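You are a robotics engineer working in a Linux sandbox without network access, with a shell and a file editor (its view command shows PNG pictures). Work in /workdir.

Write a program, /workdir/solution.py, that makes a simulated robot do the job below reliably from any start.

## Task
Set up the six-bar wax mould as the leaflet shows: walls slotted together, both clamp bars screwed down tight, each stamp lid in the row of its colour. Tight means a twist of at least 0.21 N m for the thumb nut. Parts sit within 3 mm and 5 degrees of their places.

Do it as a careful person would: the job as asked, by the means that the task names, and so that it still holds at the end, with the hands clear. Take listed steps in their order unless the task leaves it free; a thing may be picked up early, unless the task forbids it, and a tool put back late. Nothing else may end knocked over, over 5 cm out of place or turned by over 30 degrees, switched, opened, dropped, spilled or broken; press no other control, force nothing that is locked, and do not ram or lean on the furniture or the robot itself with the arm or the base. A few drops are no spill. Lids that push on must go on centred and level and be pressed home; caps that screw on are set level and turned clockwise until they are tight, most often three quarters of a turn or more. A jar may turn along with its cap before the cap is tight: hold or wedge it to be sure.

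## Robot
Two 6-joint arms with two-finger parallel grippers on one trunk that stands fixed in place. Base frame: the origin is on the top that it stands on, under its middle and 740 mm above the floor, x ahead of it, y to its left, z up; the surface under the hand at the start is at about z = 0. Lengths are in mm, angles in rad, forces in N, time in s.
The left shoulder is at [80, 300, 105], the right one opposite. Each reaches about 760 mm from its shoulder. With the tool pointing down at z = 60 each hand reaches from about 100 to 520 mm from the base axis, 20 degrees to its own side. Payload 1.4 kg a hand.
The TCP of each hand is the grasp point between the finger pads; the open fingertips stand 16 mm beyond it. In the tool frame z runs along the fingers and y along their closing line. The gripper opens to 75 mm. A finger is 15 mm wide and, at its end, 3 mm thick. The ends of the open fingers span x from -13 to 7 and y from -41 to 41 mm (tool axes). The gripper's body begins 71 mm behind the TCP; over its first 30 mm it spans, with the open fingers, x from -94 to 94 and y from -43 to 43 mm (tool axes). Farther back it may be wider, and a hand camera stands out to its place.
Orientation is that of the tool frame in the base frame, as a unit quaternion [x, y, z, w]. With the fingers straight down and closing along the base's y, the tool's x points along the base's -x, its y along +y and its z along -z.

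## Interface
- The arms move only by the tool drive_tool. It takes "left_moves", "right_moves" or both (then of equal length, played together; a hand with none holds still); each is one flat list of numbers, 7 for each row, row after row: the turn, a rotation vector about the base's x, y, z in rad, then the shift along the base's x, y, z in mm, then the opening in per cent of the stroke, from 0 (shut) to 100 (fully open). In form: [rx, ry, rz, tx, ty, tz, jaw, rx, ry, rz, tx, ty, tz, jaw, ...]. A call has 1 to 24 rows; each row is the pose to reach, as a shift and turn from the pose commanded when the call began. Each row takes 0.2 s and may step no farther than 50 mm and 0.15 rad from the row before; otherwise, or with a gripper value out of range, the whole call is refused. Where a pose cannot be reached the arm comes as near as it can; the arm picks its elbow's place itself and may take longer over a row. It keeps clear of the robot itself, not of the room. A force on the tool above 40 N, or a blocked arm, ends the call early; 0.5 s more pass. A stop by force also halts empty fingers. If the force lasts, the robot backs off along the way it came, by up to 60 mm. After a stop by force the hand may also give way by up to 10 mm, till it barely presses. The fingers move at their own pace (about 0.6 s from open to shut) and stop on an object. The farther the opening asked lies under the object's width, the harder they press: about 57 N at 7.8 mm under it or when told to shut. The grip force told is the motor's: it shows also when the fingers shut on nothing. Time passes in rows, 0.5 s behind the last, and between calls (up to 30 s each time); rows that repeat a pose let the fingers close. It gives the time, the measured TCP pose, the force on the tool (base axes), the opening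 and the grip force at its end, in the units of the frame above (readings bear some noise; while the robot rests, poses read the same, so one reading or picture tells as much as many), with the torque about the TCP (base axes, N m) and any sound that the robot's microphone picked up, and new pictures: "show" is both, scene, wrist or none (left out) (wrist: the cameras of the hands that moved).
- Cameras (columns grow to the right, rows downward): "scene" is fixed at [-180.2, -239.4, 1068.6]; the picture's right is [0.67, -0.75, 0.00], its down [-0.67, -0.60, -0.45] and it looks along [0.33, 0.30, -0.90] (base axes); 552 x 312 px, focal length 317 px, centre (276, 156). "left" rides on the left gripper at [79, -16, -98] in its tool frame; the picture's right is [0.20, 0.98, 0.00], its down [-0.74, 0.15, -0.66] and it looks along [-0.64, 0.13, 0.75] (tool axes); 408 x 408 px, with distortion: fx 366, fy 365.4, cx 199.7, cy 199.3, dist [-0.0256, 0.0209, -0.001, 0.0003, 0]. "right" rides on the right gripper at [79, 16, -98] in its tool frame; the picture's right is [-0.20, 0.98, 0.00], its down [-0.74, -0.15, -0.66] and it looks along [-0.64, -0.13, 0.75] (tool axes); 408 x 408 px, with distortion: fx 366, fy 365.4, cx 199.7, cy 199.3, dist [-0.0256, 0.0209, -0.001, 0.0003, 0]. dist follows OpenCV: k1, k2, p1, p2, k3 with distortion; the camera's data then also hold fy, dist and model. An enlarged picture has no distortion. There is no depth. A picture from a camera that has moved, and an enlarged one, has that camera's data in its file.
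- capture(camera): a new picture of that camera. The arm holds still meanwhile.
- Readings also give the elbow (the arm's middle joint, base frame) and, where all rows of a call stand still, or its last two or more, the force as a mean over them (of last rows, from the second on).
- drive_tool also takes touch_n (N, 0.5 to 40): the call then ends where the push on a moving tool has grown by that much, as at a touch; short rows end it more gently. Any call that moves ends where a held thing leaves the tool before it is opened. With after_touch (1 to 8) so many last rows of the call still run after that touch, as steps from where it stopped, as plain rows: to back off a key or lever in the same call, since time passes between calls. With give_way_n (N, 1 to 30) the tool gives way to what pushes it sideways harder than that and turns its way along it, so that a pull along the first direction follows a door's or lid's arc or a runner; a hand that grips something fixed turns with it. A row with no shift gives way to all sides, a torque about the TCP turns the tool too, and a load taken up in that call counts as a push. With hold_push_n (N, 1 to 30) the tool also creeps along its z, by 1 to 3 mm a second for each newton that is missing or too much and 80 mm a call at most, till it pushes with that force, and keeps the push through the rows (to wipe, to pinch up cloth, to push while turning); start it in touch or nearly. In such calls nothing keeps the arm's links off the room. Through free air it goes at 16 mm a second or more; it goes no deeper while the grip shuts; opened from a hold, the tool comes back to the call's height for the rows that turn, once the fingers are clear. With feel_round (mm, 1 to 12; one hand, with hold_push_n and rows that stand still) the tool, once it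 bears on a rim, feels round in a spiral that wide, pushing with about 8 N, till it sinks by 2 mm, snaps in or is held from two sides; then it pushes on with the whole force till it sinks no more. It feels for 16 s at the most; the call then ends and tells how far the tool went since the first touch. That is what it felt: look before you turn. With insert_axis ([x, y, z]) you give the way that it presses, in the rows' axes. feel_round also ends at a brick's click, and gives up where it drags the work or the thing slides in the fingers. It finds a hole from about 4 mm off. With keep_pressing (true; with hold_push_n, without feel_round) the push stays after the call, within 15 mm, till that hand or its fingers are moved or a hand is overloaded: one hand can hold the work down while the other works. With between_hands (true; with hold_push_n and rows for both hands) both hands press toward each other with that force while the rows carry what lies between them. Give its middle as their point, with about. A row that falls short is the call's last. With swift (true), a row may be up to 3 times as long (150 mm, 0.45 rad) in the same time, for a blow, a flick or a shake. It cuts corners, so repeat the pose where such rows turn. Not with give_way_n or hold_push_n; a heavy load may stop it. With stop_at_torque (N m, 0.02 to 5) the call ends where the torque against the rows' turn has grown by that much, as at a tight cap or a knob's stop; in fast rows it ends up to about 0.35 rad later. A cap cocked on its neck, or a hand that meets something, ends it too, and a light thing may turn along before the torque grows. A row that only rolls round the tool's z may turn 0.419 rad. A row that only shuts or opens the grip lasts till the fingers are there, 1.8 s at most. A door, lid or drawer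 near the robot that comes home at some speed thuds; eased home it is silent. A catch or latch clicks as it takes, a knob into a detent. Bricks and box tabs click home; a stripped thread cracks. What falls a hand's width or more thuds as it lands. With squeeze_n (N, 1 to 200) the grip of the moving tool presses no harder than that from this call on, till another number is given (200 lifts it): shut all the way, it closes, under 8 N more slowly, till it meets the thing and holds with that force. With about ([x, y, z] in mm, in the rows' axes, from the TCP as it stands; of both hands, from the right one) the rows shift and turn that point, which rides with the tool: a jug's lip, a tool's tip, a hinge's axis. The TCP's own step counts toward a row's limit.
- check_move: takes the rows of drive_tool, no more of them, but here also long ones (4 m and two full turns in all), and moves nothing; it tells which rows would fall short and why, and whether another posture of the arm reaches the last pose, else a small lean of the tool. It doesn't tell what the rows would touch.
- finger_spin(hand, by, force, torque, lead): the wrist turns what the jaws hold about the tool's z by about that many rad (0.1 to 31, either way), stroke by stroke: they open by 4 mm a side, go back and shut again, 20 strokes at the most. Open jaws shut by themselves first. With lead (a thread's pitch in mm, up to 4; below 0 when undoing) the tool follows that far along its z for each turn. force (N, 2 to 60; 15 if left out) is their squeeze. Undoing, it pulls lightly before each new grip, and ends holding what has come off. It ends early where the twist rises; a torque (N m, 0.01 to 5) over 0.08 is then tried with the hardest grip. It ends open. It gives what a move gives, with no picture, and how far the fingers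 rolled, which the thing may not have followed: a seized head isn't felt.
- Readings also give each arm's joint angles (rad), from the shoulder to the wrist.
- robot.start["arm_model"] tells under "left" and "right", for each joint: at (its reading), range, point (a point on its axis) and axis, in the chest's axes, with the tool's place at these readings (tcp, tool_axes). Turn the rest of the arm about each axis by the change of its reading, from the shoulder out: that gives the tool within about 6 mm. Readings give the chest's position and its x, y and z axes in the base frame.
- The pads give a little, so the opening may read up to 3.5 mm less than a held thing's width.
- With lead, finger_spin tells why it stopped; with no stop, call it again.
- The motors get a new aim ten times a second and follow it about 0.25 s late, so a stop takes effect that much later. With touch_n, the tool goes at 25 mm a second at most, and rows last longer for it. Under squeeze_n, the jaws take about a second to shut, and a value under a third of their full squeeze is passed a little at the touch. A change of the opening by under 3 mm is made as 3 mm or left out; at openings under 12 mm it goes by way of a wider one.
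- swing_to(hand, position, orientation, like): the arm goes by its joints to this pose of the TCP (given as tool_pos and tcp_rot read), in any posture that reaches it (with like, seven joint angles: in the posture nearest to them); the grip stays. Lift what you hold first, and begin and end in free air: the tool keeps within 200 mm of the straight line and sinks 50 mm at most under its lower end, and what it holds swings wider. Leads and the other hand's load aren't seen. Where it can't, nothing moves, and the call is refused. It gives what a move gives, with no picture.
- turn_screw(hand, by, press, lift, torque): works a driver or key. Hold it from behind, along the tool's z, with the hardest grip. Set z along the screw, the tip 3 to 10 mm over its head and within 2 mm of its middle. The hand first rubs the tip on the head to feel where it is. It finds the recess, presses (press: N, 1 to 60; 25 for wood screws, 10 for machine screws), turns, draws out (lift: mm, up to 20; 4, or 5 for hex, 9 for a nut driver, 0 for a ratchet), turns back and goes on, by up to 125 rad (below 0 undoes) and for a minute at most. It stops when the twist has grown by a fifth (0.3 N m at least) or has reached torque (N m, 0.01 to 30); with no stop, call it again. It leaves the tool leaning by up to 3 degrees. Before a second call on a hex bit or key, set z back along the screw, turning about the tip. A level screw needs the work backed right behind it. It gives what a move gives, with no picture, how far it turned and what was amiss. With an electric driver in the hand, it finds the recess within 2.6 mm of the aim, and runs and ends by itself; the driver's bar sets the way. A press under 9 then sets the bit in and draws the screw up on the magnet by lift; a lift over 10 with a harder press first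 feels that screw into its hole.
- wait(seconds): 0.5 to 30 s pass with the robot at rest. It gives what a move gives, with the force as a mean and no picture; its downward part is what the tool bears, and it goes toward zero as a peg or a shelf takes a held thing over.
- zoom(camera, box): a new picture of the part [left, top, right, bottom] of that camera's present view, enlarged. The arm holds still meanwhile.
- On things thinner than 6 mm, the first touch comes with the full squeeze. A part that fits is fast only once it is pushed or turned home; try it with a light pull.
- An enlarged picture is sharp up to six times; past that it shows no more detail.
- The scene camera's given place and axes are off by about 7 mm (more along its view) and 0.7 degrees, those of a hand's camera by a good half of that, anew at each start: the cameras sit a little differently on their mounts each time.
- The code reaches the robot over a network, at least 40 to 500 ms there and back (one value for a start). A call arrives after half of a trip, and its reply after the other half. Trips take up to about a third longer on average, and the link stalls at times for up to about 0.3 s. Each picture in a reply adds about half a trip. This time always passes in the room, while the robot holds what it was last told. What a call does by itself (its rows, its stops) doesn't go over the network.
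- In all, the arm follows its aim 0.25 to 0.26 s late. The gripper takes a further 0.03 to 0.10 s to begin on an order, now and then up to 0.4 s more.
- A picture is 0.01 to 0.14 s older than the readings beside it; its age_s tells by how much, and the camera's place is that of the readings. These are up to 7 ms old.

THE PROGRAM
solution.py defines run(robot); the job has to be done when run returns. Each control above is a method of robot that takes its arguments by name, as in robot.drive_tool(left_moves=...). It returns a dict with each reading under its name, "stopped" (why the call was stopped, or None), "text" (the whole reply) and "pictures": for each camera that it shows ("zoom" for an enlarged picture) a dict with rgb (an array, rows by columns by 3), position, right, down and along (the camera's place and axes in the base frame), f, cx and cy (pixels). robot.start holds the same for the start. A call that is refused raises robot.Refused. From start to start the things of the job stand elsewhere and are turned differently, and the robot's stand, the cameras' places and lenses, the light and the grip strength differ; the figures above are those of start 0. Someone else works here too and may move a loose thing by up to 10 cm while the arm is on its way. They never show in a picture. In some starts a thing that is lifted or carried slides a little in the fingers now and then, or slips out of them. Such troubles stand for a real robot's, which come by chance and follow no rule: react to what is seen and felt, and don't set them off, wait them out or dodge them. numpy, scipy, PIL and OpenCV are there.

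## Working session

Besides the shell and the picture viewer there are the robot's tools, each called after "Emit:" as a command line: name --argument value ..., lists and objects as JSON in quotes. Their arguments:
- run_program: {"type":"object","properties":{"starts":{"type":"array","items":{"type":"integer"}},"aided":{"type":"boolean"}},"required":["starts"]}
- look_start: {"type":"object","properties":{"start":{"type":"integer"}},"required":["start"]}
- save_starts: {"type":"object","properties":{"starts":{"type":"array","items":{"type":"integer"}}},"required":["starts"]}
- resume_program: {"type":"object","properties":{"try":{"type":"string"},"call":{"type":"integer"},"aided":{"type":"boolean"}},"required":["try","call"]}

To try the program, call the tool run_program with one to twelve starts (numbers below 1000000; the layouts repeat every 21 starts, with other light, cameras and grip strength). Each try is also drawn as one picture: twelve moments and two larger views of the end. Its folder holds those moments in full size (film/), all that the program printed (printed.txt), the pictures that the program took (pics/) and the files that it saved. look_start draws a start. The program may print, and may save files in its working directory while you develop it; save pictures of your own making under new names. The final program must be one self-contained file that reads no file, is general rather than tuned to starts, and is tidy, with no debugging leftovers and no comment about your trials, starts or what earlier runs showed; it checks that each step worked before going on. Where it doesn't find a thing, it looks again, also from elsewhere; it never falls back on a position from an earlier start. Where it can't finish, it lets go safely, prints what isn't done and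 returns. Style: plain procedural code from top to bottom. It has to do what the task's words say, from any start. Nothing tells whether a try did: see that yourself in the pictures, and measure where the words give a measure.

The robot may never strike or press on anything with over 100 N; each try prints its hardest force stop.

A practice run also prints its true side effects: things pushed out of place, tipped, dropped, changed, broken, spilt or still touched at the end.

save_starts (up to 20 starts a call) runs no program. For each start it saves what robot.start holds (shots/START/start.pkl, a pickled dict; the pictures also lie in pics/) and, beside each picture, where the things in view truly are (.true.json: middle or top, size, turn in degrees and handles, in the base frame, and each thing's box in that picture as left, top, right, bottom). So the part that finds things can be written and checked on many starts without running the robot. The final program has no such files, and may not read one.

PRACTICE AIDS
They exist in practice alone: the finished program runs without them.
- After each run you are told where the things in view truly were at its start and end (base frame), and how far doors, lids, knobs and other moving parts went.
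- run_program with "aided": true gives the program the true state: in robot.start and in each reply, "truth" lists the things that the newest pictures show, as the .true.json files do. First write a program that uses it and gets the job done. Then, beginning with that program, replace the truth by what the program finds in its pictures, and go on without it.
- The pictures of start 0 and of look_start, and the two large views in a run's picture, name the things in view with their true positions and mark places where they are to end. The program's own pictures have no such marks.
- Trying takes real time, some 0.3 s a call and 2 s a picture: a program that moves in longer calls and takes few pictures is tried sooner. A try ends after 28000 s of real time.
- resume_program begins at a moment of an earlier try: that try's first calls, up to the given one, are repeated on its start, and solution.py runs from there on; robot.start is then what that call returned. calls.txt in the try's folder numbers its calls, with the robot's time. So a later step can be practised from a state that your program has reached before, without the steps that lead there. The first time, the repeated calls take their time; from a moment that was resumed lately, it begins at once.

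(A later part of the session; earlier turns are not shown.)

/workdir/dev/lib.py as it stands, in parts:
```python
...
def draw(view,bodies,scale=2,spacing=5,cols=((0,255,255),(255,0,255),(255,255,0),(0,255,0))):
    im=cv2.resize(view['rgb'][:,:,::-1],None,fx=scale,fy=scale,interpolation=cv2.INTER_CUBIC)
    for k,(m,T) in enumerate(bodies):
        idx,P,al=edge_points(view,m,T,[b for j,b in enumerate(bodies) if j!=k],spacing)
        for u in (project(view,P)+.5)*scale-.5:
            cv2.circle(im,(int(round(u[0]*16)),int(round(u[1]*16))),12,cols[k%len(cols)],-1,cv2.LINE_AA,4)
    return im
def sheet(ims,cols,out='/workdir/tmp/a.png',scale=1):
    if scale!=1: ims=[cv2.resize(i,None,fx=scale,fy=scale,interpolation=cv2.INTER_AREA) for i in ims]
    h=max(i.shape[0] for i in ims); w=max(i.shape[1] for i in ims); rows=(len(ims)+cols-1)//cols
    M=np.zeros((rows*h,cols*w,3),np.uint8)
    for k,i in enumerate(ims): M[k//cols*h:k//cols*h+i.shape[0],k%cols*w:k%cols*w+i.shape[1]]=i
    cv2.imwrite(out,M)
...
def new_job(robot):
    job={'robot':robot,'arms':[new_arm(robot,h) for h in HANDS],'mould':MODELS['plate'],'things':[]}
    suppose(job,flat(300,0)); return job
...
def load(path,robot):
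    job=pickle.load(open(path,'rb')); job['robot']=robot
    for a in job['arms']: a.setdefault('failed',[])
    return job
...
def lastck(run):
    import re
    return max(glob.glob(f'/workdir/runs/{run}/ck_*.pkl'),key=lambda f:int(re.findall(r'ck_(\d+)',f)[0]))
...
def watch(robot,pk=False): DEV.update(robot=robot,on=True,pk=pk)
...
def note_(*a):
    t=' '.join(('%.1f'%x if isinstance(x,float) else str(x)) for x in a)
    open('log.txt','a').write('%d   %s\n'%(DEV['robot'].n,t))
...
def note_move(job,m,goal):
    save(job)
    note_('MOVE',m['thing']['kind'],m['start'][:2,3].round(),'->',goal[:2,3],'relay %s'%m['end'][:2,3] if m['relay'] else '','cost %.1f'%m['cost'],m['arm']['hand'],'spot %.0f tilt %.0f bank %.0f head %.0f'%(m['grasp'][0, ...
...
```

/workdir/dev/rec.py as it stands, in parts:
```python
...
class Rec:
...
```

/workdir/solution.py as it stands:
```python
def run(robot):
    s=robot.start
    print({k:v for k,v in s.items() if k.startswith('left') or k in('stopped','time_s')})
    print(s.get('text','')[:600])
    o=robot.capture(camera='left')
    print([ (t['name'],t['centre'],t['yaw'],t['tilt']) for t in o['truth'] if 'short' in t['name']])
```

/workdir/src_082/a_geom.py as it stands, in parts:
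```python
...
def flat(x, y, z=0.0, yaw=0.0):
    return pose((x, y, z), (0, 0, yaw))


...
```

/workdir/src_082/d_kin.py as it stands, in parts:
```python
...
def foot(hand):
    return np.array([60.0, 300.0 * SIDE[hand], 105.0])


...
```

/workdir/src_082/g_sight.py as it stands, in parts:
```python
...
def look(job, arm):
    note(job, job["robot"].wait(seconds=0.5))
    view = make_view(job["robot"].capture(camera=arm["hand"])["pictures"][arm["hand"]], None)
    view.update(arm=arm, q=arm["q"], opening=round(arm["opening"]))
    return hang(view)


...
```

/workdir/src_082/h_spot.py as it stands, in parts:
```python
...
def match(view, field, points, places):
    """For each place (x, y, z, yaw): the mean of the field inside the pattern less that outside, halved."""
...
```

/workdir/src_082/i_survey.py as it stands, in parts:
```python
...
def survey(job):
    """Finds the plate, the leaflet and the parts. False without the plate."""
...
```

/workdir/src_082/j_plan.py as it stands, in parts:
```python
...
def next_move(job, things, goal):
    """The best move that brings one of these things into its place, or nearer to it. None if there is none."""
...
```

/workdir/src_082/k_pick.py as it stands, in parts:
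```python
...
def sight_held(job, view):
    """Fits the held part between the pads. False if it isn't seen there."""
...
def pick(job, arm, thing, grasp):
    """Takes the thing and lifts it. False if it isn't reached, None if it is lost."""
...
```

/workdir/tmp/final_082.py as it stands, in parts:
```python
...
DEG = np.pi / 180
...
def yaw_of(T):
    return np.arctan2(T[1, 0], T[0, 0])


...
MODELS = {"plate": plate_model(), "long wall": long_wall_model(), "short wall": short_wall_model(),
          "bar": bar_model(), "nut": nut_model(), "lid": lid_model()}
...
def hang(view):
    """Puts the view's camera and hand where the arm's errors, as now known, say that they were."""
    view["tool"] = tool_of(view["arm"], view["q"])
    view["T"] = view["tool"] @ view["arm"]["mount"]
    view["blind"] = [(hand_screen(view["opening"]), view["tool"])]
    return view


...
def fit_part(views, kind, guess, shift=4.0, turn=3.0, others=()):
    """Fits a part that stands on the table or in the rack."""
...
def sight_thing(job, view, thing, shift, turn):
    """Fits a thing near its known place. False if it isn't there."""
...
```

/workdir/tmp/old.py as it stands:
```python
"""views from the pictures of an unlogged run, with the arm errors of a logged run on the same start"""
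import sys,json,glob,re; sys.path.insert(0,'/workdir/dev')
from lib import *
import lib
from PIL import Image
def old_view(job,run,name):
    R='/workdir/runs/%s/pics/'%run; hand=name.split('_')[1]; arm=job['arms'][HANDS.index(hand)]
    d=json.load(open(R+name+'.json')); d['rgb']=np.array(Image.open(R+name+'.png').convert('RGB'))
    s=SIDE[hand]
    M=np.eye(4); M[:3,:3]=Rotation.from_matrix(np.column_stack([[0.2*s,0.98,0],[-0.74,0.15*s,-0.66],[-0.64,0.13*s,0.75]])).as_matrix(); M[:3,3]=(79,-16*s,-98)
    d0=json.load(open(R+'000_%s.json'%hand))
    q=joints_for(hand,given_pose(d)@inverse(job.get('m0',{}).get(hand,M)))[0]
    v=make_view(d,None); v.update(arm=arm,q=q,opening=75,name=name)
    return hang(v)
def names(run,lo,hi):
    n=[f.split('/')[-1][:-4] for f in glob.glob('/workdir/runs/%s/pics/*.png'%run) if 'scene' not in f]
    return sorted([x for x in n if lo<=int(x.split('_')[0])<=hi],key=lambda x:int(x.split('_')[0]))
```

Emit:
resume_program --try "083_start47523" --call 428 --aided true

```text
start 47523: the program ran to its end; ended at 724 s after 1 calls; force stops 0; side effects: none; picture: runs/084_start47523/film.png
truly, at the start (base frame, mm): long mould wall middle [376.0, 412.0, 21.0], turned 0.0 degrees; long mould wall middle [376.0, 448.0, 21.0], turned 0.0 degrees; long mould wall middle [376.0, 484.0, 21.0], turned 0.0 degrees; short mould wall middle [195.0, 479.0, 14.0], turned 90.0 degrees; short mould wall middle [524.0, 248.0, 14.0], turned -86.0 degrees; short mould wall middle [425.0, 728.0, 14.0], turned -38.0 degrees; clamp bar middle [207.0, 194.0, 6.0], turned -92.0 degrees; clamp bar middle [254.0, 187.0, 6.0], turned -90.0 degrees; stamp lid middle [465.0, -47.0, 16.0], turned -87.0 degrees; stamp lid middle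 [120.0, 108.0, 16.0], turned -74.0 degrees; stamp lid middle [308.0, -273.0, 16.0], turned 102.0 degrees; stamp lid middle [71.0, -137.0, 16.0], turned -152.0 degrees; stamp lid middle [339.0, -57.0, 16.0], turned -62.0 degrees; stamp lid middle [576.0, -173.0, 16.0], turned -131.0 degrees; thumb nut middle [417.0, -143.0, 9.0], turned 167.0 degrees; thumb nut middle [234.0, -39.0, 9.0], turned 11.0 degrees
truly, at the end (base frame, mm): long mould wall middle [464.0, 200.0, 27.0], turned 90.0 degrees; long mould wall middle [401.0, 200.0, 27.0], turned -90.0 degrees; long mould wall middle [338.0, 200.0, 27.0], turned -90.0 degrees; short mould wall middle [401.0, 65.0, 30.0], turned 0.0 degrees; short mould wall middle [400.0, 245.0, 30.0], turned 180.0 degrees; short mould wall middle [400.0, 155.0, 30.0], turned 0.0 degrees; short mould wall middle [429.0, 733.0, 4.0], turned -37.0 degrees; clamp bar middle [207.0, 194.0, 6.0], turned -92.0 degrees; clamp bar middle [254.0, 187.0, 6.0], turned -90.0 degrees; stamp lid middle [465.0, -47.0, 16.0], turned -87.0 degrees; stamp lid middle [120.0, 108.0, 16.0], turned -74.0 degrees; stamp lid middle [308.0, -273.0, 16.0], turned 102.0 degrees; stamp lid middle [71.0, -137.0, 16.0], turned -152.0 degrees; stamp lid middle [339.0, -57.0, 16.0], turned -62.0 degrees; stamp lid middle [576.0, -173.0, 16.0], turned -131.0 degrees; thumb nut middle [417.0, -143.0, 9.0], turned 167.0 degrees
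{'stopped': None, 'time_s': 724.0, 'left_tool_pos': [451.6, 712.5, 57.1], 'left_tcp_rot': [0.933, -0.31, 0.057, -0.171], 'left_wrist_force': [0.2, 0.8, 0.0], 'left_mean force': [-0.06, 0.8, 0.28], 'left_moment': [0.06, -0.06, -0.06], 'left_opening': 24.0, 'left_grasp_force': 0.0, 'left_joint angles': [-0.883, 0.911, 0.0, 0.841, 1.028, 1.587, 1.613], 'left_elbow': [205.1, 477.1, 267.0], "left joints allow a turn about the tool's z of": [0.524, -0.349]}
time_s: 724.0
left_tool_pos: [451.6, 712.5, 57.1]
left_tcp_rot: [0.933, -0.31, 0.057, -0.171]
left_wrist_force: [0.2, 0.8, 0.0]
left_mean force: [-0.06, 0.8, 0.28]
left_moment: [0.06, -0.06, -0.06]
left_opening: 24.0
left_grasp_force: 0.0
left_joint angles: [-0.883, 0.911, 0.0, 0.841, 1.028, 1.587, 1.613]
left_elbow: [205.1, 477.1, 267.0]
right_tool_pos: [188.2, -555.8, 233.6]
right_tcp_rot: [0.509, 0.833, -0.112, 0.184]
right_wrist_force: [-0.5, 0.4, -0.3]
right_mean force: [-0.1, -0.02, -0.08]
right_moment: [0.05, -0.04, -0.01]
right_opening: 75.0
right_grasp_force: 0.1
right_joint angles: [
[('short mould wall', [401.0, 65.0, 30.0], 0.0, 0), ('short mould wall', [400.0, 245.0, 30.0], 180.0, 0), ('short mould wall', [429.0, 733.0, 4.0], -37.0, 90)]
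```

Emit:
resume_program --try "083_start47523" --call 426 --aided true

```text
start 47523: the program ran to its end; ended at 722 s after 1 calls; force stops 0; side effects: none; picture: runs/085_start47523/film.png
truly, at the start (base frame, mm): long mould wall middle [376.0, 412.0, 21.0], turned 0.0 degrees; long mould wall middle [376.0, 448.0, 21.0], turned 0.0 degrees; long mould wall middle [376.0, 484.0, 21.0], turned 0.0 degrees; short mould wall middle [195.0, 479.0, 14.0], turned 90.0 degrees; short mould wall middle [524.0, 248.0, 14.0], turned -86.0 degrees; short mould wall middle [425.0, 728.0, 14.0], turned -38.0 degrees; clamp bar middle [207.0, 194.0, 6.0], turned -92.0 degrees; clamp bar middle [254.0, 187.0, 6.0], turned -90.0 degrees; stamp lid middle [465.0, -47.0, 16.0], turned -87.0 degrees; stamp lid middle [120.0, 108.0, 16.0], turned -74.0 degrees; stamp lid middle [308.0, -273.0, 16.0], turned 102.0 degrees; stamp lid middle [71.0, -137.0, 16.0], turned -152.0 degrees; stamp lid middle [339.0, -57.0, 16.0], turned -62.0 degrees; stamp lid middle [576.0, -173.0, 16.0], turned -131.0 degrees; thumb nut middle [417.0, -143.0, 9.0], turned 167.0 degrees; thumb nut middle [234.0, -39.0, 9.0], turned 11.0 degrees
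truly, at the end (base frame, mm): long mould wall middle [464.0, 200.0, 27.0], turned 90.0 degrees; long mould wall middle [401.0, 200.0, 27.0], turned -90.0 degrees; long mould wall middle [338.0, 200.0, 27.0], turned -90.0 degrees; short mould wall middle [401.0, 65.0, 30.0], turned 0.0 degrees; short mould wall middle [400.0, 245.0, 30.0], turned 180.0 degrees; short mould wall middle [400.0, 155.0, 30.0], turned 0.0 degrees; short mould wall middle [425.0, 728.0, 14.0], turned -38.0 degrees; clamp bar middle [207.0, 194.0, 6.0], turned -92.0 degrees; clamp bar middle [254.0, 187.0, 6.0], turned -90.0 degrees; stamp lid middle [465.0, -47.0, 16.0], turned -87.0 degrees; stamp lid middle [120.0, 108.0, 16.0], turned -74.0 degrees; stamp lid middle [308.0, -273.0, 16.0], turned 102.0 degrees; stamp lid middle [71.0, -137.0, 16.0], turned -152.0 degrees; stamp lid middle [339.0, -57.0, 16.0], turned -62.0 degrees; stamp lid middle [576.0, -173.0, 16.0], turned -131.0 degrees; thumb nut middle [417.0, -143.0, 9.0], turned 167.0 degrees
{'stopped': None, 'time_s': 721.3, 'left_tool_pos': [449.6, 710.3, 54.0], 'left_tcp_rot': [0.934, -0.313, 0.055, -0.164], 'left_wrist_force': [3.6, 5.0, 1.1], 'left_moment': [-0.03, 0.05, -0.04], 'left_opening': 23.8, 'left_grasp_force': 0.2, 'left_joint angles': [-0.885, 0.915, 0.0, 0.84, 1.04, 1.585, 1.609], 'left_elbow': [204.8, 476.8, 265.9], "left joints allow a turn about the tool's z of": [0.524, -0.349]}
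time_s: 721.3
left_tool_pos: [449.6, 710.3, 54.0]
left_tcp_rot: [0.934, -0.313, 0.055, -0.164]
left_wrist_force: [3.6, 5.0, 1.1]
left_moment: [-0.03, 0.05, -0.04]
left_opening: 23.8
left_grasp_force: 0.2
left_joint angles: [-0.885, 0.915, 0.0, 0.84, 1.04, 1.585, 1.609]
left_elbow: [204.8, 476.8, 265.9]
right_tool_pos: [188.4, -555.7, 233.5]
right_tcp_rot: [0.509, 0.834, -0.112, 0.184]
right_wrist_force: [0.2, -0.2, -0.5]
right_moment: [-0.02, 0.0, -0.01]
right_opening: 75.0
right_grasp_force: 0.1
right_joint angles: [-1.107, -0.098, 0.0, 1.492, 1.312, 1.567, -0.009]
right_elbow: [57.0, -295.0,
[('short mould wall', [401.0, 65.0, 30.0], 0.0, 0), ('short mould wall', [400.0, 245.0, 30.0], 180.0, 0), ('short mould wall', [425.0, 728.0, 14.0], -38.0, 0)]
```

```bash
cd /workdir && cp tmp/final_082.py solution.py; cat src/h_spot.py | sed -n 95,150p; grep -n "def doubt" -A10 src/a_geom.py; grep -n "def levelled" -A5 src/*.py; python3 - <<'EOF'
import glob,re,numpy as np,collections
D=collections.defaultdict(list)
for r in sorted(glob.glob('runs/06[4-9]_*')+glob.glob('runs/07*')+glob.glob('runs/081*')):
    try: log=open(r+'/log.txt').read().split('\n'); fits=open(r+'/fits.txt').read().split('\n')
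    except: continue
    F=collections.defaultdict(list)
    for l in fits:
        m=re.match(r'(\d+) (.*?) met (\S+) n (\d+) off \S+ x (\S+) \[(.*?)\] \[(.*?)\]',l)
        if m: F[int(m[1])].append((m[2],float(m[3]),[float(x) for x in m[6].split()]))
    cur=None
    for l in log:
        m=re.match(r'(\d+)\s+MOVE (.*?) \[(.*?)\].*(left|right) spot.*bank (\S+)',l)
        if m: cur=(int(m[1]),m[2],m[3],m[4],m[5]); continue
        m=re.match(r'(\d+)\s+(gripped|OUTCOME)',l)
        if m and cur:
            dz=[max([f for f in F[n] if f[0]==cur[1]],key=lambda f:f[1])[2][2] for n in sorted(F) if cur[0]<n<=int(m[1]) and any(f[0]==cur[1] for f in F[n])]
            D[cur[1]].append((sum(dz),dz,r[5:],cur,m[2])); cur=None
for k,v in D.items():
    s=np.array([x[0] for x in v]); print(k,len(v),'mean %.1f sd %.1f'%(s.mean(),s.std()),np.percentile(s,[0,1,5,50,95,99,100]).round(1))
    if k in('short wall','long wall','bar'):
        for x in sorted(v,key=lambda x:-abs(x[0]))[:7]: print('    %.1f'%x[0],x[1:])
EOF
```

```text
        pixels = np.clip(project(view, world), -10, 5000).astype(np.float32)
        score = score + sign * cv2.remap(field, pixels, None, cv2.INTER_LINEAR).mean(1)
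    return score


def turned(points, angles):
    x, y = points.T
    return np.column_stack([x * np.cos(angles) - y * np.sin(angles), x * np.sin(angles) + y * np.cos(angles)])


def climb(score_of, places, stride):
    """Improves the best of these places by ever smaller random steps. Returns one place and its score."""
    random = np.random.default_rng(1)
    for shrink in (1, 0.7, 0.5, 0.3, 0.2, 0.1):
        best = places[np.argsort(-score_of(places))[:40]]
        steps = random.standard_normal((600, 4)) * random.uniform(0, shrink, (600, 4)) * stride
        starts = np.repeat(best, 15, axis=0)
        steps[:, :2] = turned(steps[:, :2], starts[:, 3])
        places = np.vstack([best, starts + steps])
    score = score_of(places)
    return places[np.argmax(score)], score.max()


def candidates(view, kind, colours, known, level=0.0, least=0.3):
    """Places where the colours of the view suit this kind of part, best first."""
    random, points = np.random.default_rng(0), PATTERNS[kind]
    field, size = field_of(view, colours, known), np.abs(points[0]).max(0)
    for _ in range(6):
        seeds = np.argwhere(cv2.erode(field, np.ones((3, 3))) > 0)[:, ::-1]
        if len(seeds) < 30:
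            return
        spots = on_level(view, seeds[random.integers(len(seeds), size=5000)], size[2] + level)
        yaws = random.uniform(-1, 1, 5000) * (0.3 if kind == "plate" else np.pi / 2)
        inside = turned(random.uniform(-1, 1, (5000, 2)) * size[:2], yaws)
        places = np.column_stack([spots[:, :2] + inside, np.full(5000, level), yaws])
        place, score = climb(lambda tried: match(view, field, points, tried), places,
                             [size[0] / 2, size[1] / 3 + 3, 0, 8 / size[0]])
        if score < least:
            return
        T = flat(*place)
        yield T, score
        paint(field, view, carry(T, np.vstack([points[1], points[1] * [1, 1, 0]])))


def fit_part(views, kind, guess, shift=4.0, turn=3.0, others=()):
    """Fits a part that stands on the table or in the rack."""
    turn *= {"nut": 0, "upturned nut": 0, "rolled nut": 4, "leaning nut": 4}.get(kind, 1)
    doubts = doubt(guess, guess, [shift, shift, min(shift, 2.5)], [0.35, 0.35, turn])
    found = fit(views, MODELS[kind], guess, doubts, [(SKIRT, guess)] * (kind in WALLS) + list(others))
    found["loose"] = np.sqrt(np.linalg.eigvalsh(found["cov"][:2, :2]).max())
    return found
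71:def doubt(T, about, shift, turn):
72-    """The twists of T that one sigma of shift (mm) and turn (degrees) of the frame `about` give."""
73-    axes = about[:3, :3]
74-    turns = axes * (np.asarray(turn, float) * DEG)
75-    swing = np.cross(turns.T, T[:3, 3] - about[:3, 3]).T
76-    return np.block([[axes * np.asarray(shift, float), swing], [np.zeros((3, 3)), turns]])
77-
src/a_geom.py:67:def levelled(T, z):
src/a_geom.py-68-    return flat(T[0, 3], T[1, 3], z, yaw_of(T))
src/a_geom.py-69-
src/a_geom.py-70-
src/a_geom.py-71-def doubt(T, about, shift, turn):
src/a_geom.py-72-    """The twists of T that one sigma of shift (mm) and turn (degrees) of the frame `about` give."""
flat long wall 7 mean -0.8 sd 2.2 [-6.1 -5.8 -4.5  0.   0.6  0.6  0.6]
long wall 180 mean 0.9 sd 2.8 [-6.8 -2.9 -1.6  0.1  5.5  8.  20. ]
    20.0 ([13.18, 5.69, 1.13], '081_start424', (228, 'long wall', '466.  -3.', 'right', '0'), 'gripped')
    13.8 ([13.59, 0.23], '081_start424', (248, 'long wall', '461. -12.', 'left', '0'), 'OUTCOME')
    -6.8 ([-6.75], '081_start424', (300, 'long wall', '443. -13.', 'left', '-0'), 'OUTCOME')
    6.5 ([6.88, -1.63, 1.2], '081_start424', (287, 'long wall', '451.  -7.', 'left', '-0'), 'OUTCOME')
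    6.0 ([4.58, 1.26, 0.17], '081_start428', (298, 'long wall', '371. 459.', 'left', '0'), 'gripped')
    5.9 ([5.68, 0.1, 0.1], '081_start424', (1563, 'long wall', '210. 601.', 'left', '0'), 'gripped')
    5.7 ([5.12, -0.07, 0.6], '081_start424', (1357, 'long wall', '203. 581.', 'left', '0'), 'gripped')
short wall 212 mean 1.3 sd 2.2 [-12.2  -4.7  -1.2   1.2   5.    6.    7. ]
    -12.2 ([-13.27, -0.4, 1.45], '068_start144', (339, 'short wall', '378. 728.', 'left', '0'), 'gripped')
    -7.1 ([-5.95, 2.69, -3.83], '067_start144', (347, 'short wall', '380. 727.', 'left', '0'), 'OUTCOME')
    7.0 ([6.11, -0.16, 1.06], '081_start420', (459, 'short wall', '424. 732.', 'left', '-15'), 'OUTCOME')
    6.6 ([4.41, 1.4, 0.77], '081_start426', (539, 'short wall', '379. 403.', 'left', '0'), 'gripped')
    6.0 ([3.92, 0.61, 1.47], '067_start252', (405, 'short wall', '425. 729.', 'left', '-15'), 'gripped')
    5.9 ([3.27, 1.29, 1.33], '069_start337', (309, 'short wall', '377. 321.', 'left', '0'), 'gripped')
    5.9 ([1.73, 1.33, 2.81], '068_start312', (336, 'short wall', '377. 729.', 'left', '0'), 'gripped')
bar 115 mean 0.7 sd 1.5 [-3.9 -2.6 -1.6  0.6  3.   4.2  5.3]
    5.3 ([4.77, -0.11, 0.67], '081_start421', (680, 'bar', '224.  30.', 'left', '0'), 'gripped')
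    4.2 ([5.02, 1.03, -1.81], '081_start431', (1297, 'bar', '134. -10.', 'left', '0'), 'gripped')
    4.1 ([3.92, 1.64, -1.46], '069_start281', (538, 'bar', '118.  65.', 'left', '0'), 'gripped')
    4.1 ([12.56, -6.19, -2.31], '069_start332', (776, 'bar', '86. -3.', 'right', '0'), 'gripped')
    -3.9 ([-1.05, -2.87], '081_start431', (1083, 'bar', '214. -19.', 'left', '0'), 'OUTCOME')
    3.5 ([3.49], '068_start316', (842, 'bar', '112.  34.', 'right', '0'), 'OUTCOME')
    3.1 ([3.23, 2.24, -2.4], '067_start281', (510, 'bar', '118.  67.', 'left', '0'), 'gripped')
nut 144 mean 1.2 sd 1.9 [-4.2 -3.8 -2.1  1.1  4.6  6.1  7.4]
lid 269 mean 0.5 sd 1.9 [-4.6 -3.3 -1.7  0.3  3.8  5.2  8.4]
rolled nut 5 mean 1.2 sd 1.0 [-0.4 -0.3 -0.1  1.   2.5  2.6  2.6]
flat short wall 9 mean 1.8 sd 1.4 [0.1 0.1 0.3 1.3 4.1 4.2 4.2]
upturned nut 3 mean -5.5 sd 2.5 [-9.  -8.9 -8.6 -4.5 -3.3 -3.1 -3.1]
```

```bash
cd /workdir && cat > dev/far.py <<'EOF'
import sys; sys.path.insert(0,'/workdir/dev')
import lib
from lib import *
from rec import Rec
def run(robot):
    robot=Rec(robot); watch(robot,True); job=new_job(robot); survey(job)
    thing=max([t for t in job['things'] if t['kind']=='short wall'],key=lambda t:np.linalg.norm(t['T'][:2,3]-foot('left')[:2]))
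    goal=flat(0,135,PLATE_TOP)
    for _ in range(3):
        move=next_move(job,[thing],goal)
        if move is None: print('no move'); break
        note_move(job,move,goal); thing['T']=move['start']
        o=pick(job,move['arm'],thing,move['grasp']); note_('OUTCOME',o,thing['T'][:3,3])
        print(robot.n,o,thing['T'][:3,3].round(1),'bank %.0f'%(np.arcsin(move['grasp'][2,1])/DEG),'grip',move['arm']['grip'][:3,3] if o else '')
        if o is not False: break
        move['arm']['failed'].append(move['start']@move['grasp'])
    if o:
        arm=move['arm']; before=arm['grip'].copy(); ok=sight_held(job,look(job,arm)); print('held',ok,gap(before,arm['grip'])[:3])
EOF
cp dev/far.py solution.py
```

```text
(no output)
```

Emit:
run_program --starts '[47523,420,105,21,84,126]' --aided true

```text
start 47523: the program ran to its end; ended at 333 s after 202 calls; force stops 0; side effects: cast cross is still touched; picture: runs/086_start47523/film.png
truly, at the start (base frame, mm): long mould wall middle [376.0, 412.0, 21.0], turned 0.0 degrees; long mould wall middle [376.0, 448.0, 21.0], turned 0.0 degrees; long mould wall middle [376.0, 484.0, 21.0], turned 0.0 degrees; short mould wall middle [195.0, 479.0, 14.0], turned 90.0 degrees; short mould wall middle [524.0, 248.0, 14.0], turned -86.0 degrees; short mould wall middle [425.0, 728.0, 14.0], turned -38.0 degrees; clamp bar middle [207.0, 194.0, 6.0], turned -92.0 degrees; clamp bar middle [254.0, 187.0, 6.0], turned -90.0 degrees; stamp lid middle [465.0, -47.0, 16.0], turned -87.0 degrees; stamp lid middle [120.0, 108.0, 16.0], turned -74.0 degrees; stamp lid middle [308.0, -273.0, 16.0], turned 102.0 degrees; stamp lid middle [71.0, -137.0, 16.0], turned -152.0 degrees; stamp lid middle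 [339.0, -57.0, 16.0], turned -62.0 degrees; stamp lid middle [576.0, -173.0, 16.0], turned -131.0 degrees; thumb nut middle [417.0, -143.0, 9.0], turned 167.0 degrees; thumb nut middle [234.0, -39.0, 9.0], turned 11.0 degrees
truly, at the end (base frame, mm): long mould wall middle [376.0, 412.0, 21.0], turned 0.0 degrees; long mould wall middle [376.0, 448.0, 21.0], turned 0.0 degrees; long mould wall middle [376.0, 484.0, 21.0], turned 0.0 degrees; short mould wall middle [195.0, 479.0, 14.0], turned 90.0 degrees; short mould wall middle [524.0, 248.0, 14.0], turned -86.0 degrees; short mould wall middle [376.0, 592.0, 18.0], turned 0.0 degrees; short mould wall middle [424.0, 728.0, 45.0], turned -37.0 degrees; clamp bar middle [207.0, 194.0, 6.0], turned -92.0 degrees; clamp bar middle [254.0, 187.0, 6.0], turned -90.0 degrees; stamp lid middle [465.0, -47.0, 16.0], turned -87.0 degrees; stamp lid middle [120.0, 108.0, 16.0], turned -74.0 degrees; stamp lid middle [308.0, -273.0, 16.0], turned 102.0 degrees; stamp lid middle [71.0, -137.0, 16.0], turned -152.0 degrees; stamp lid middle [339.0, -57.0, 16.0], turned -62.0 degrees; stamp lid middle [576.0, -173.0, 16.0], turned -131.0 degrees; thumb nut middle [417.0, -143.0, 9.0], turned 167.0 degrees
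200 True [427.1 731.    2.2] bank 15 grip [-1.19  0.   22.6 ]
held True [ 1.55  0.3  -1.25]

start 420: the program ran to its end; ended at 315 s after 193 calls; force stops 0; side effects: cast cross is still touched; picture: runs/086_start420/film.png
truly, at the start (base frame, mm): long mould wall middle [376.0, 412.0, 21.0], turned 0.0 degrees; long mould wall middle [376.0, 448.0, 21.0], turned 0.0 degrees; long mould wall middle [376.0, 484.0, 21.0], turned 0.0 degrees; short mould wall middle [195.0, 479.0, 14.0], turned 90.0 degrees; short mould wall middle [524.0, 248.0, 14.0], turned -86.0 degrees; short mould wall middle [425.0, 728.0, 14.0], turned -38.0 degrees; clamp bar middle [207.0, 194.0, 6.0], turned -92.0 degrees; clamp bar middle [254.0, 187.0, 6.0], turned -90.0 degrees; stamp lid middle [465.0, -47.0, 16.0], turned -87.0 degrees; stamp lid middle [120.0, 108.0, 16.0], turned -74.0 degrees; stamp lid middle [308.0, -273.0, 16.0], turned 102.0 degrees; stamp lid middle [71.0, -137.0, 16.0], turned -152.0 degrees; stamp lid middle [339.0, -57.0, 16.0], turned -62.0 degrees; stamp lid middle [576.0, -173.0, 16.0], turned -131.0 degrees; thumb nut middle [417.0, -143.0, 9.0], turned 167.0 degrees; thumb nut middle [234.0, -39.0, 9.0], turned 11.0 degrees
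truly, at the end (base frame, mm): long mould wall middle [376.0, 412.0, 21.0], turned 0.0 degrees; long mould wall middle [376.0, 448.0, 21.0], turned 0.0 degrees; long mould wall middle [376.0, 484.0, 21.0], turned 0.0 degrees; short mould wall middle [195.0, 479.0, 14.0], turned 90.0 degrees; short mould wall middle [524.0, 248.0, 14.0], turned -86.0 degrees; short mould wall middle [376.0, 592.0, 18.0], turned 0.0 degrees; short mould wall middle [423.0, 726.0, 42.0], turned -38.0 degrees; clamp bar middle [207.0, 194.0, 6.0], turned -92.0 degrees; clamp bar middle [254.0, 187.0, 6.0], turned -90.0 degrees; stamp lid middle [465.0, -47.0, 16.0], turned -87.0 degrees; stamp lid middle [120.0, 108.0, 16.0], turned -74.0 degrees; stamp lid middle [308.0, -273.0, 16.0], turned 102.0 degrees; stamp lid middle [71.0, -137.0, 16.0], turned -152.0 degrees; stamp lid middle [339.0, -57.0, 16.0], turned -62.0 degrees; stamp lid middle [576.0, -173.0, 16.0], turned -131.0 degrees; thumb nut middle [417.0, -143.0, 9.0], turned 167.0 degrees
191 True [428.2 730.4   3.3] bank 15 grip [-0.1   0.   23.91]
held True [ 0.31  0.03 -0.43]

start 105: the program ran to its end; ended at 340 s after 189 calls; force stops 0; side effects: cast cross is still touched; picture: runs/086_start105/film.png
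truly, at the start (base frame, mm): long mould wall middle [376.0, 412.0, 21.0], turned 0.0 degrees; long mould wall middle [376.0, 448.0, 21.0], turned 0.0 degrees; long mould wall middle [376.0, 484.0, 21.0], turned 0.0 degrees; short mould wall middle [195.0, 479.0, 14.0], turned 90.0 degrees; short mould wall middle [524.0, 248.0, 14.0], turned -86.0 degrees; short mould wall middle [425.0, 728.0, 14.0], turned -38.0 degrees; clamp bar middle [207.0, 194.0, 6.0], turned -92.0 degrees; clamp bar middle [254.0, 187.0, 6.0], turned -90.0 degrees; stamp lid middle [465.0, -47.0, 16.0], turned -87.0 degrees; stamp lid middle [120.0, 108.0, 16.0], turned -74.0 degrees; stamp lid middle [308.0, -273.0, 16.0], turned 102.0 degrees; stamp lid middle [71.0, -137.0, 16.0], turned -152.0 degrees; stamp lid middle [339.0, -57.0, 16.0], turned -62.0 degrees; stamp lid middle [576.0, -173.0, 16.0], turned -131.0 degrees; thumb nut middle [417.0, -143.0, 9.0], turned 167.0 degrees; thumb nut middle [234.0, -39.0, 9.0], turned 11.0 degrees
truly, at the end (base frame, mm): long mould wall middle [376.0, 412.0, 21.0], turned 0.0 degrees; long mould wall middle [376.0, 448.0, 21.0], turned 0.0 degrees; long mould wall middle [376.0, 484.0, 21.0], turned 0.0 degrees; short mould wall middle [195.0, 479.0, 14.0], turned 90.0 degrees; short mould wall middle [524.0, 248.0, 14.0], turned -86.0 degrees; short mould wall middle [376.0, 592.0, 18.0], turned 0.0 degrees; short mould wall middle [421.0, 722.0, 38.0], turned -38.0 degrees; clamp bar middle [207.0, 194.0, 6.0], turned -92.0 degrees; clamp bar middle [254.0, 187.0, 6.0], turned -90.0 degrees; stamp lid middle [465.0, -47.0, 16.0], turned -87.0 degrees; stamp lid middle [120.0, 108.0, 16.0], turned -74.0 degrees; stamp lid middle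 [308.0, -273.0, 16.0], turned 102.0 degrees; stamp lid middle [71.0, -137.0, 16.0], turned -152.0 degrees; stamp lid middle [339.0, -57.0, 16.0], turned -62.0 degrees; stamp lid middle [576.0, -173.0, 16.0], turned -131.0 degrees; thumb nut middle [417.0, -143.0, 9.0], turned 167.0 degrees
187 True [421.6 733.5   4.1] bank -15 grip [-0.73  0.   22.52]
held True [1.38 0.17 0.09]

start 21: the program ran to its end; ended at 359 s after 215 calls; force stops 0; side effects: cast cross is still touched; picture: runs/086_start21/film.png
truly, at the start (base frame, mm): long mould wall middle [376.0, 412.0, 21.0], turned 0.0 degrees; long mould wall middle [376.0, 448.0, 21.0], turned 0.0 degrees; long mould wall middle [376.0, 484.0, 21.0], turned 0.0 degrees; short mould wall middle [195.0, 479.0, 14.0], turned 90.0 degrees; short mould wall middle [524.0, 248.0, 14.0], turned -86.0 degrees; short mould wall middle [376.0, 592.0, 18.0], turned 0.0 degrees; short mould wall middle [425.0, 728.0, 14.0], turned -38.0 degrees; clamp bar middle [207.0, 194.0, 6.0], turned -92.0 degrees; clamp bar middle [254.0, 187.0, 6.0], turned -90.0 degrees; stamp lid middle [465.0, -47.0, 16.0], turned -87.0 degrees; stamp lid middle [120.0, 108.0, 16.0], turned -74.0 degrees; stamp lid middle [308.0, -273.0, 16.0], turned 102.0 degrees; stamp lid middle [71.0, -137.0, 16.0], turned -152.0 degrees; stamp lid middle [339.0, -57.0, 16.0], turned -62.0 degrees; stamp lid middle [576.0, -173.0, 16.0], turned -131.0 degrees; thumb nut middle [417.0, -143.0, 9.0], turned 167.0 degrees
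truly, at the end (base frame, mm): long mould wall middle [376.0, 412.0, 21.0], turned 0.0 degrees; long mould wall middle [376.0, 448.0, 21.0], turned 0.0 degrees; long mould wall middle [376.0, 484.0, 21.0], turned 0.0 degrees; short mould wall middle [195.0, 479.0, 14.0], turned 90.0 degrees; short mould wall middle [524.0, 248.0, 14.0], turned -86.0 degrees; short mould wall middle [376.0, 592.0, 18.0], turned 0.0 degrees; short mould wall middle [424.0, 726.0, 42.0], turned -38.0 degrees; clamp bar middle [207.0, 194.0, 6.0], turned -92.0 degrees; clamp bar middle [254.0, 187.0, 6.0], turned -90.0 degrees; stamp lid middle [465.0, -47.0, 16.0], turned -87.0 degrees; stamp lid middle [71.0, -137.0, 16.0], turned -152.0 degrees; stamp lid middle [576.0, -173.0, 16.0], turned -131.0 degrees; thumb nut middle [234.0, -39.0, 9.0], turned 11.0 degrees
213 True [429.2 731.1   4.1] bank 15 grip [-1.01  0.   20.76]
held True [-0.    0.19  0.26]

start 84: the program ran to its end; ended at 324 s after 212 calls; force stops 0; side effects: cast cross is still touched; picture: runs/086_start84/film.png
truly, at the start (base frame, mm): long mould wall middle [376.0, 412.0, 21.0], turned 0.0 degrees; long mould wall middle [376.0, 448.0, 21.0], turned 0.0 degrees; long mould wall middle [376.0, 484.0, 21.0], turned 0.0 degrees; short mould wall middle [195.0, 479.0, 14.0], turned 90.0 degrees; short mould wall middle [524.0, 248.0, 14.0], turned -86.0 degrees; short mould wall middle [425.0, 728.0, 14.0], turned -38.0 degrees; clamp bar middle [207.0, 194.0, 6.0], turned -92.0 degrees; clamp bar middle [254.0, 187.0, 6.0], turned -90.0 degrees; stamp lid middle [465.0, -47.0, 16.0], turned -87.0 degrees; stamp lid middle [120.0, 108.0, 16.0], turned -74.0 degrees; stamp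 lid middle [308.0, -273.0, 16.0], turned 102.0 degrees; stamp lid middle [71.0, -137.0, 16.0], turned -152.0 degrees; stamp lid middle [339.0, -57.0, 16.0], turned -62.0 degrees; stamp lid middle [576.0, -173.0, 16.0], turned -131.0 degrees; thumb nut middle [417.0, -143.0, 9.0], turned 167.0 degrees; thumb nut middle [234.0, -39.0, 9.0], turned 11.0 degrees
truly, at the end (base frame, mm): long mould wall middle [376.0, 412.0, 21.0], turned 0.0 degrees; long mould wall middle [376.0, 448.0, 21.0], turned 0.0 degrees; long mould wall middle [376.0, 484.0, 21.0], turned 0.0 degrees; short mould wall middle [195.0, 479.0, 14.0], turned 90.0 degrees; short mould wall middle [524.0, 248.0, 14.0], turned -86.0 degrees; short mould wall middle [376.0, 592.0, 18.0], turned 0.0 degrees; short mould wall middle [423.0, 725.0, 41.0], turned -38.0 degrees; clamp bar middle [207.0, 194.0, 6.0], turned -92.0 degrees; clamp bar middle [254.0, 187.0, 6.0], turned -90.0 degrees; stamp lid middle [465.0, -47.0, 16.0], turned -87.0 degrees; stamp lid middle [120.0, 108.0, 16.0], turned -74.0 degrees; stamp lid middle [308.0, -273.0, 16.0], turned 102.0 degrees; stamp lid middle [71.0, -137.0, 16.0], turned -152.0 degrees; stamp lid middle [339.0, -57.0, 16.0], turned -62.0 degrees; stamp lid middle [576.0, -173.0, 16.0], turned -131.0 degrees; thumb nut middle [417.0, -143.0, 9.0], turned 167.0 degrees
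210 True [426.6 731.8   3.6] bank 15 grip [-0.3  0.  24.4]
held True [ 0.02  0.26 -0.13]

start 126: the program ran to its end; ended at 309 s after 190 calls; force stops 0; side effects: cast cross is still touched; picture: runs/086_start126/film.png
truly, at the start (base frame, mm): long mould wall middle [376.0, 412.0, 21.0], turned 0.0 degrees; long mould wall middle [376.0, 448.0, 21.0], turned 0.0 degrees; long mould wall middle [376.0, 484.0, 21.0], turned 0.0 degrees; short mould wall middle [195.0, 479.0, 14.0], turned 90.0 degrees; short mould wall middle [524.0, 248.0, 14.0], turned -86.0 degrees; short mould wall middle [376.0, 592.0, 18.0], turned 0.0 degrees; short mould wall middle [425.0, 728.0, 14.0], turned -38.0 degrees; clamp bar middle [207.0, 194.0, 6.0], turned -92.0 degrees; clamp bar middle [254.0, 187.0, 6.0], turned -90.0 degrees; stamp lid middle [120.0, 108.0, 16.0], turned -74.0 degrees; stamp lid middle [308.0, -273.0, 16.0], turned 102.0 degrees; stamp lid middle [71.0, -137.0, 16.0], turned -152.0 degrees; stamp lid middle [576.0, -173.0, 16.0], turned -131.0 degrees; thumb nut middle [417.0, -143.0, 9.0], turned 167.0 degrees; leaflet middle [650.0, 113.0, 133.0], turned -89.0 degrees
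truly, at the end (base frame, mm): long mould wall middle [376.0, 412.0, 21.0], turned 0.0 degrees; long mould wall middle [376.0, 448.0, 21.0], turned 0.0 degrees; long mould wall middle [376.0, 484.0, 21.0], turned 0.0 degrees; short mould wall middle [195.0, 479.0, 14.0], turned 90.0 degrees; short mould wall middle [524.0, 248.0, 14.0], turned -86.0 degrees; short mould wall middle [376.0, 592.0, 18.0], turned 0.0 degrees; short mould wall middle [422.0, 724.0, 42.0], turned -38.0 degrees; clamp bar middle [207.0, 194.0, 6.0], turned -92.0 degrees; clamp bar middle [254.0, 187.0, 6.0], turned -90.0 degrees; stamp lid middle [465.0, -47.0, 16.0], turned -87.0 degrees; stamp lid middle [120.0, 108.0, 16.0], turned -74.0 degrees; stamp lid middle [308.0, -273.0, 16.0], turned 102.0 degrees; stamp lid middle [339.0, -57.0, 16.0], turned -62.0 degrees; stamp lid middle [576.0, -173.0, 16.0], turned -131.0 degrees; thumb nut middle [417.0, -143.0, 9.0], turned 167.0 degrees; thumb nut middle [234.0, -39.0, 9.0], turned 11.0 degrees
188 True [420.7 734.9   4.2] bank -15 grip [-0.56  0.   22.44]
held True [-0.05  0.43  0.51]
```

```bash
cd /workdir && cp tmp/final_082.py solution.py; cat > tmp/t1.py <<'EOF'
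import sys; sys.path.insert(0,'/workdir/tmp')
from old import *
job=load(lastck('086_start47523'),None)
job['m0']={}
run='083_start47523'
# the given mount of this start
import json
d0=json.load(open('/workdir/runs/%s/pics/000_left.json'%run))
thing=max([t for t in job['things'] if t['kind']=='short wall'],key=lambda t:t['T'][1,3])
print(thing['T'][:3,3],yaw_of(thing['T'])/DEG)
ims=[]
for name,(shift,turn) in zip(['449_left','453_left','461_left','465_left','469_left','473_left'],[(5,3),(1.5,.8),(1.2,.6)]*2):
    v=old_view(job,run,name); v['opening']=24; hang(v)
    ok=sight_thing(job,v,thing,shift,turn)
    T=flat(426,730,2,yaw_of(thing['T']))
    f=fit_part([v],'short wall',T,5,3)
    print(name,ok,thing['T'][:3,3],'tool',v['tool'][:3,3],'| anchored',f['T'][:3,3],'met %.2f'%f['met'],np.sqrt(np.diag(f['cov']))[:3])
    ims.append(draw(v,[(MODELS['short wall'],thing['T'])],scale=1.3))
sheet(ims,3)
EOF
python3 tmp/t1.py; grep -n "SKIRT" src/*.py
```

```text
[426.35 729.86   0.  ] -38.252586413915225
449_left True [427.13 726.42   6.79] tool [409.77 735.41  48.35] | anchored [427.62 725.62   7.44] met 0.91 [1.28 1.05 1.01]
453_left True [425.96 727.32   6.38] tool [407.62 730.87  57.32] | anchored [418.43 734.51  -1.33] met 0.85 [1.45 1.31 1.34]
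461_left True [425.8  725.97  11.34] tool [407.31 733.58  23.58] | anchored [431.92 722.16  11.43] met 0.99 [1.6  1.26 0.7 ]
465_left True [429.48 722.56  16.72] tool [447.03 704.23  65.55] | anchored [428.91 724.22  12.06] met 0.96 [0.35 0.36 1.31]
469_left True [430.71 721.02  19.66] tool [451.17 697.32  65.  ] | anchored [426.93 726.9    2.29] met 0.80 [0.31 0.35 1.15]
473_left True [431.57 718.33  22.21] tool [452.63 696.16  44.18] | anchored [427.11 726.64   2.93] met 0.90 [0.3  0.33 0.97]
src/h_spot.py:20:SKIRT = block((-200, 200), (-60, 60), (-5, 6.5))
src/h_spot.py:143:    found = fit(views, MODELS[kind], guess, doubts, [(SKIRT, guess)] * (kind in WALLS) + list(others))
```

View /workdir/tmp/a.png

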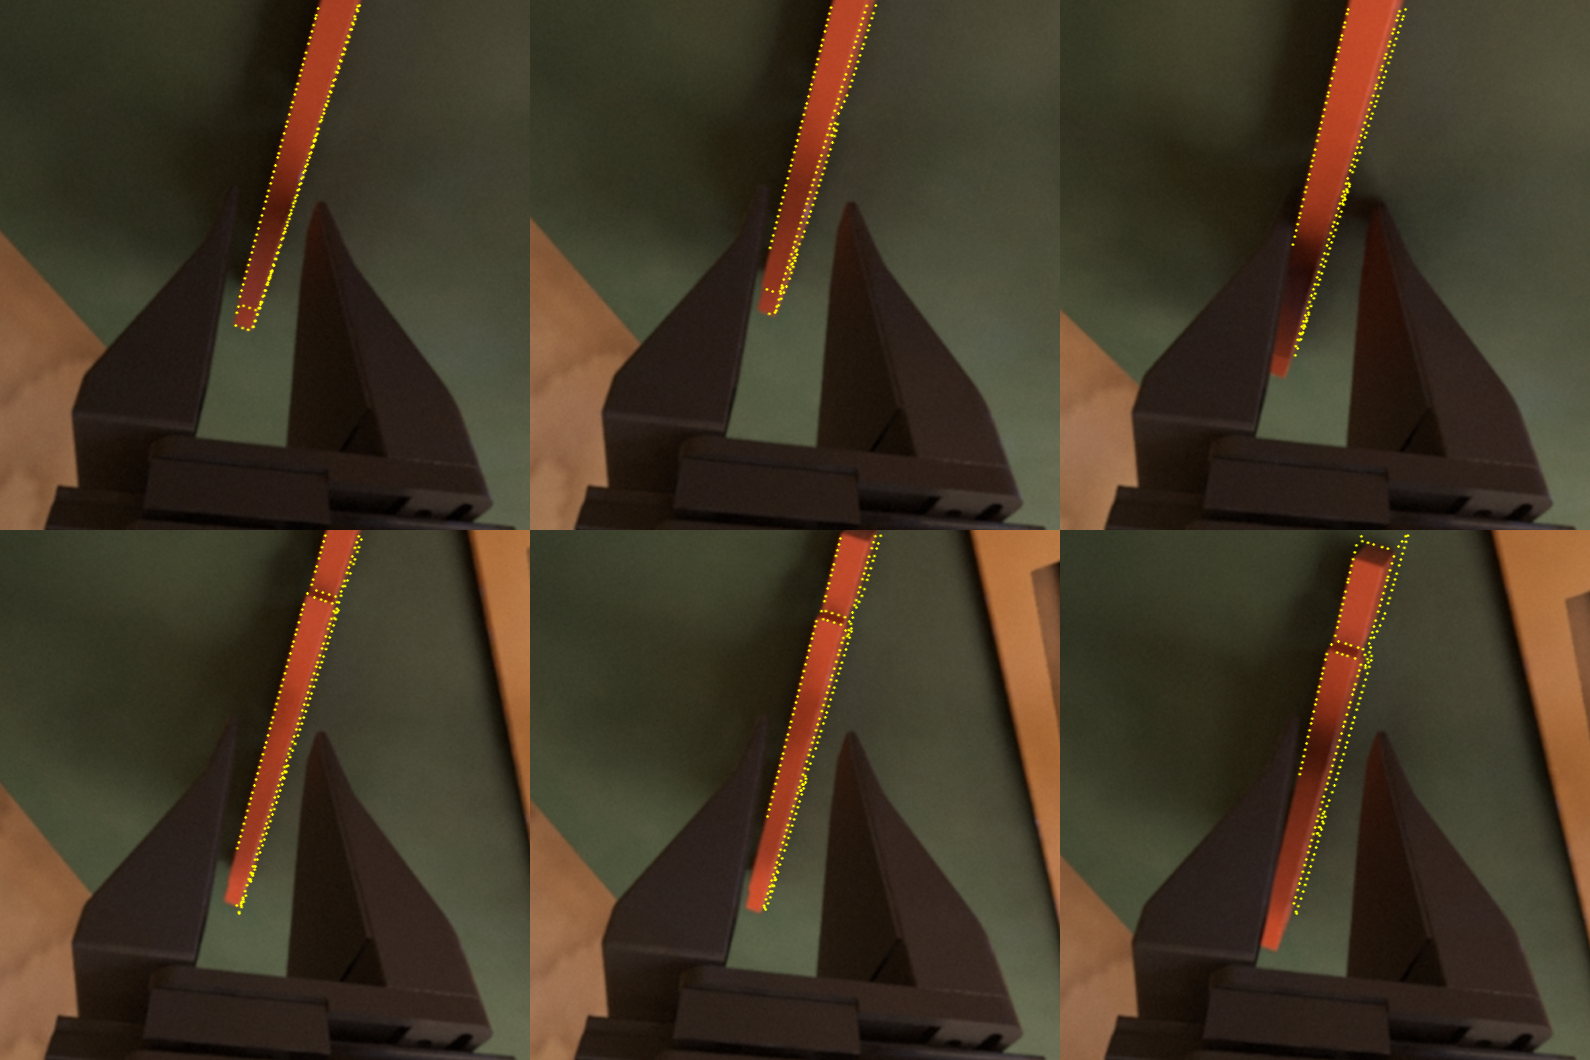

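```bash
cd /workdir && python3 - <<'EOF'
import glob,re,numpy as np,collections
D=collections.defaultdict(list)
for r in sorted(glob.glob('runs/05*')+glob.glob('runs/06*')+glob.glob('runs/07*')+glob.glob('runs/081*')):
    try: log=open(r+'/log.txt').read().split('\n')
    except: continue
    cur=None
    for l in log:
        m=re.match(r'(\d+)\s+MOVE (.*?) \[(.*?)\].*cost (\S+) (left|right) spot.*bank (\S+)',l)
        if m: cur=(int(m[1]),m[2],m[3],m[4],m[5],abs(int(m[6]))); continue
        m=re.match(r'(\d+)\s+(gripped \S+|OUTCOME \S+)',l)
        if m and cur:
            xy=np.array([float(x) for x in cur[2].split()]); d=np.linalg.norm(xy-(60,300 if cur[4]=='left' else -300))
            D[(cur[1],cur[5],'far' if d>480 else 'near')].append((m[2],r[5:],cur[0],cur[2],cur[3],round(d))); cur=None
for k,v in sorted(D.items()):
    bad=[x for x in v if not x[0].startswith('gripped')]
    print(k,len(v),'bad',len(bad))
    if k[0] in('short wall',) and (k[1]>0 or k[2]=='far'):
        for x in (v if k[1]>15 else bad)[:14]: print('     ',x)
EOF
```

```text
('bar', 0, 'far') 2 bad 0
('bar', 0, 'near') 165 bad 16
('flat long wall', 0, 'near') 7 bad 1
('flat short wall', 0, 'near') 9 bad 0
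('lid', 0, 'far') 138 bad 8
('lid', 0, 'near') 290 bad 14
('long wall', 0, 'far') 8 bad 5
('long wall', 0, 'near') 251 bad 1
('nut', 0, 'far') 27 bad 11
('nut', 0, 'near') 181 bad 19
('nut', 5, 'near') 3 bad 3
('nut', 10, 'near') 19 bad 12
('rolled nut', 0, 'near') 11 bad 1
('short wall', 0, 'far') 24 bad 2
      ('OUTCOME False', '067_start144', 347, '380. 727.', '2.3', 534)
      ('OUTCOME False', '067_start144', 519, '381. 729.', '3.2', 536)
('short wall', 0, 'near') 269 bad 0
('short wall', 15, 'far') 12 bad 3
      ('OUTCOME False', '050_start105', 404, '424. 730.', '3.3', 563)
      ('OUTCOME False', '081_start420', 459, '424. 732.', '3.1', 565)
      ('OUTCOME None', '081_start420', 478, '425. 731.', '3.2', 565)
('short wall', 40, 'far') 8 bad 0
      ('gripped 7.6', '056_start123', 401, '467. 841.', '4.3', 677)
      ('gripped 7.5', '067_start144', 364, '467. 840.', '4.3', 676)
      ('gripped 6.8', '067_start270', 457, '466. 842.', '3.9', 677)
      ('gripped 7.5', '068_start144', 370, '465. 841.', '4.3', 676)
      ('gripped 7.4', '068_start270', 506, '467. 843.', '4.4', 679)
      ('gripped 7.3', '068_start312', 375, '465. 841.', '4.3', 676)
      ('gripped 7.3', '068_start333', 375, '464. 842.', '4.3', 676)
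      ('gripped 7.5', '068_start354', 364, '468. 840.', '4.3', 677)
('upturned nut', 0, 'far') 1 bad 1
('upturned nut', 0, 'near') 4 bad 1
```

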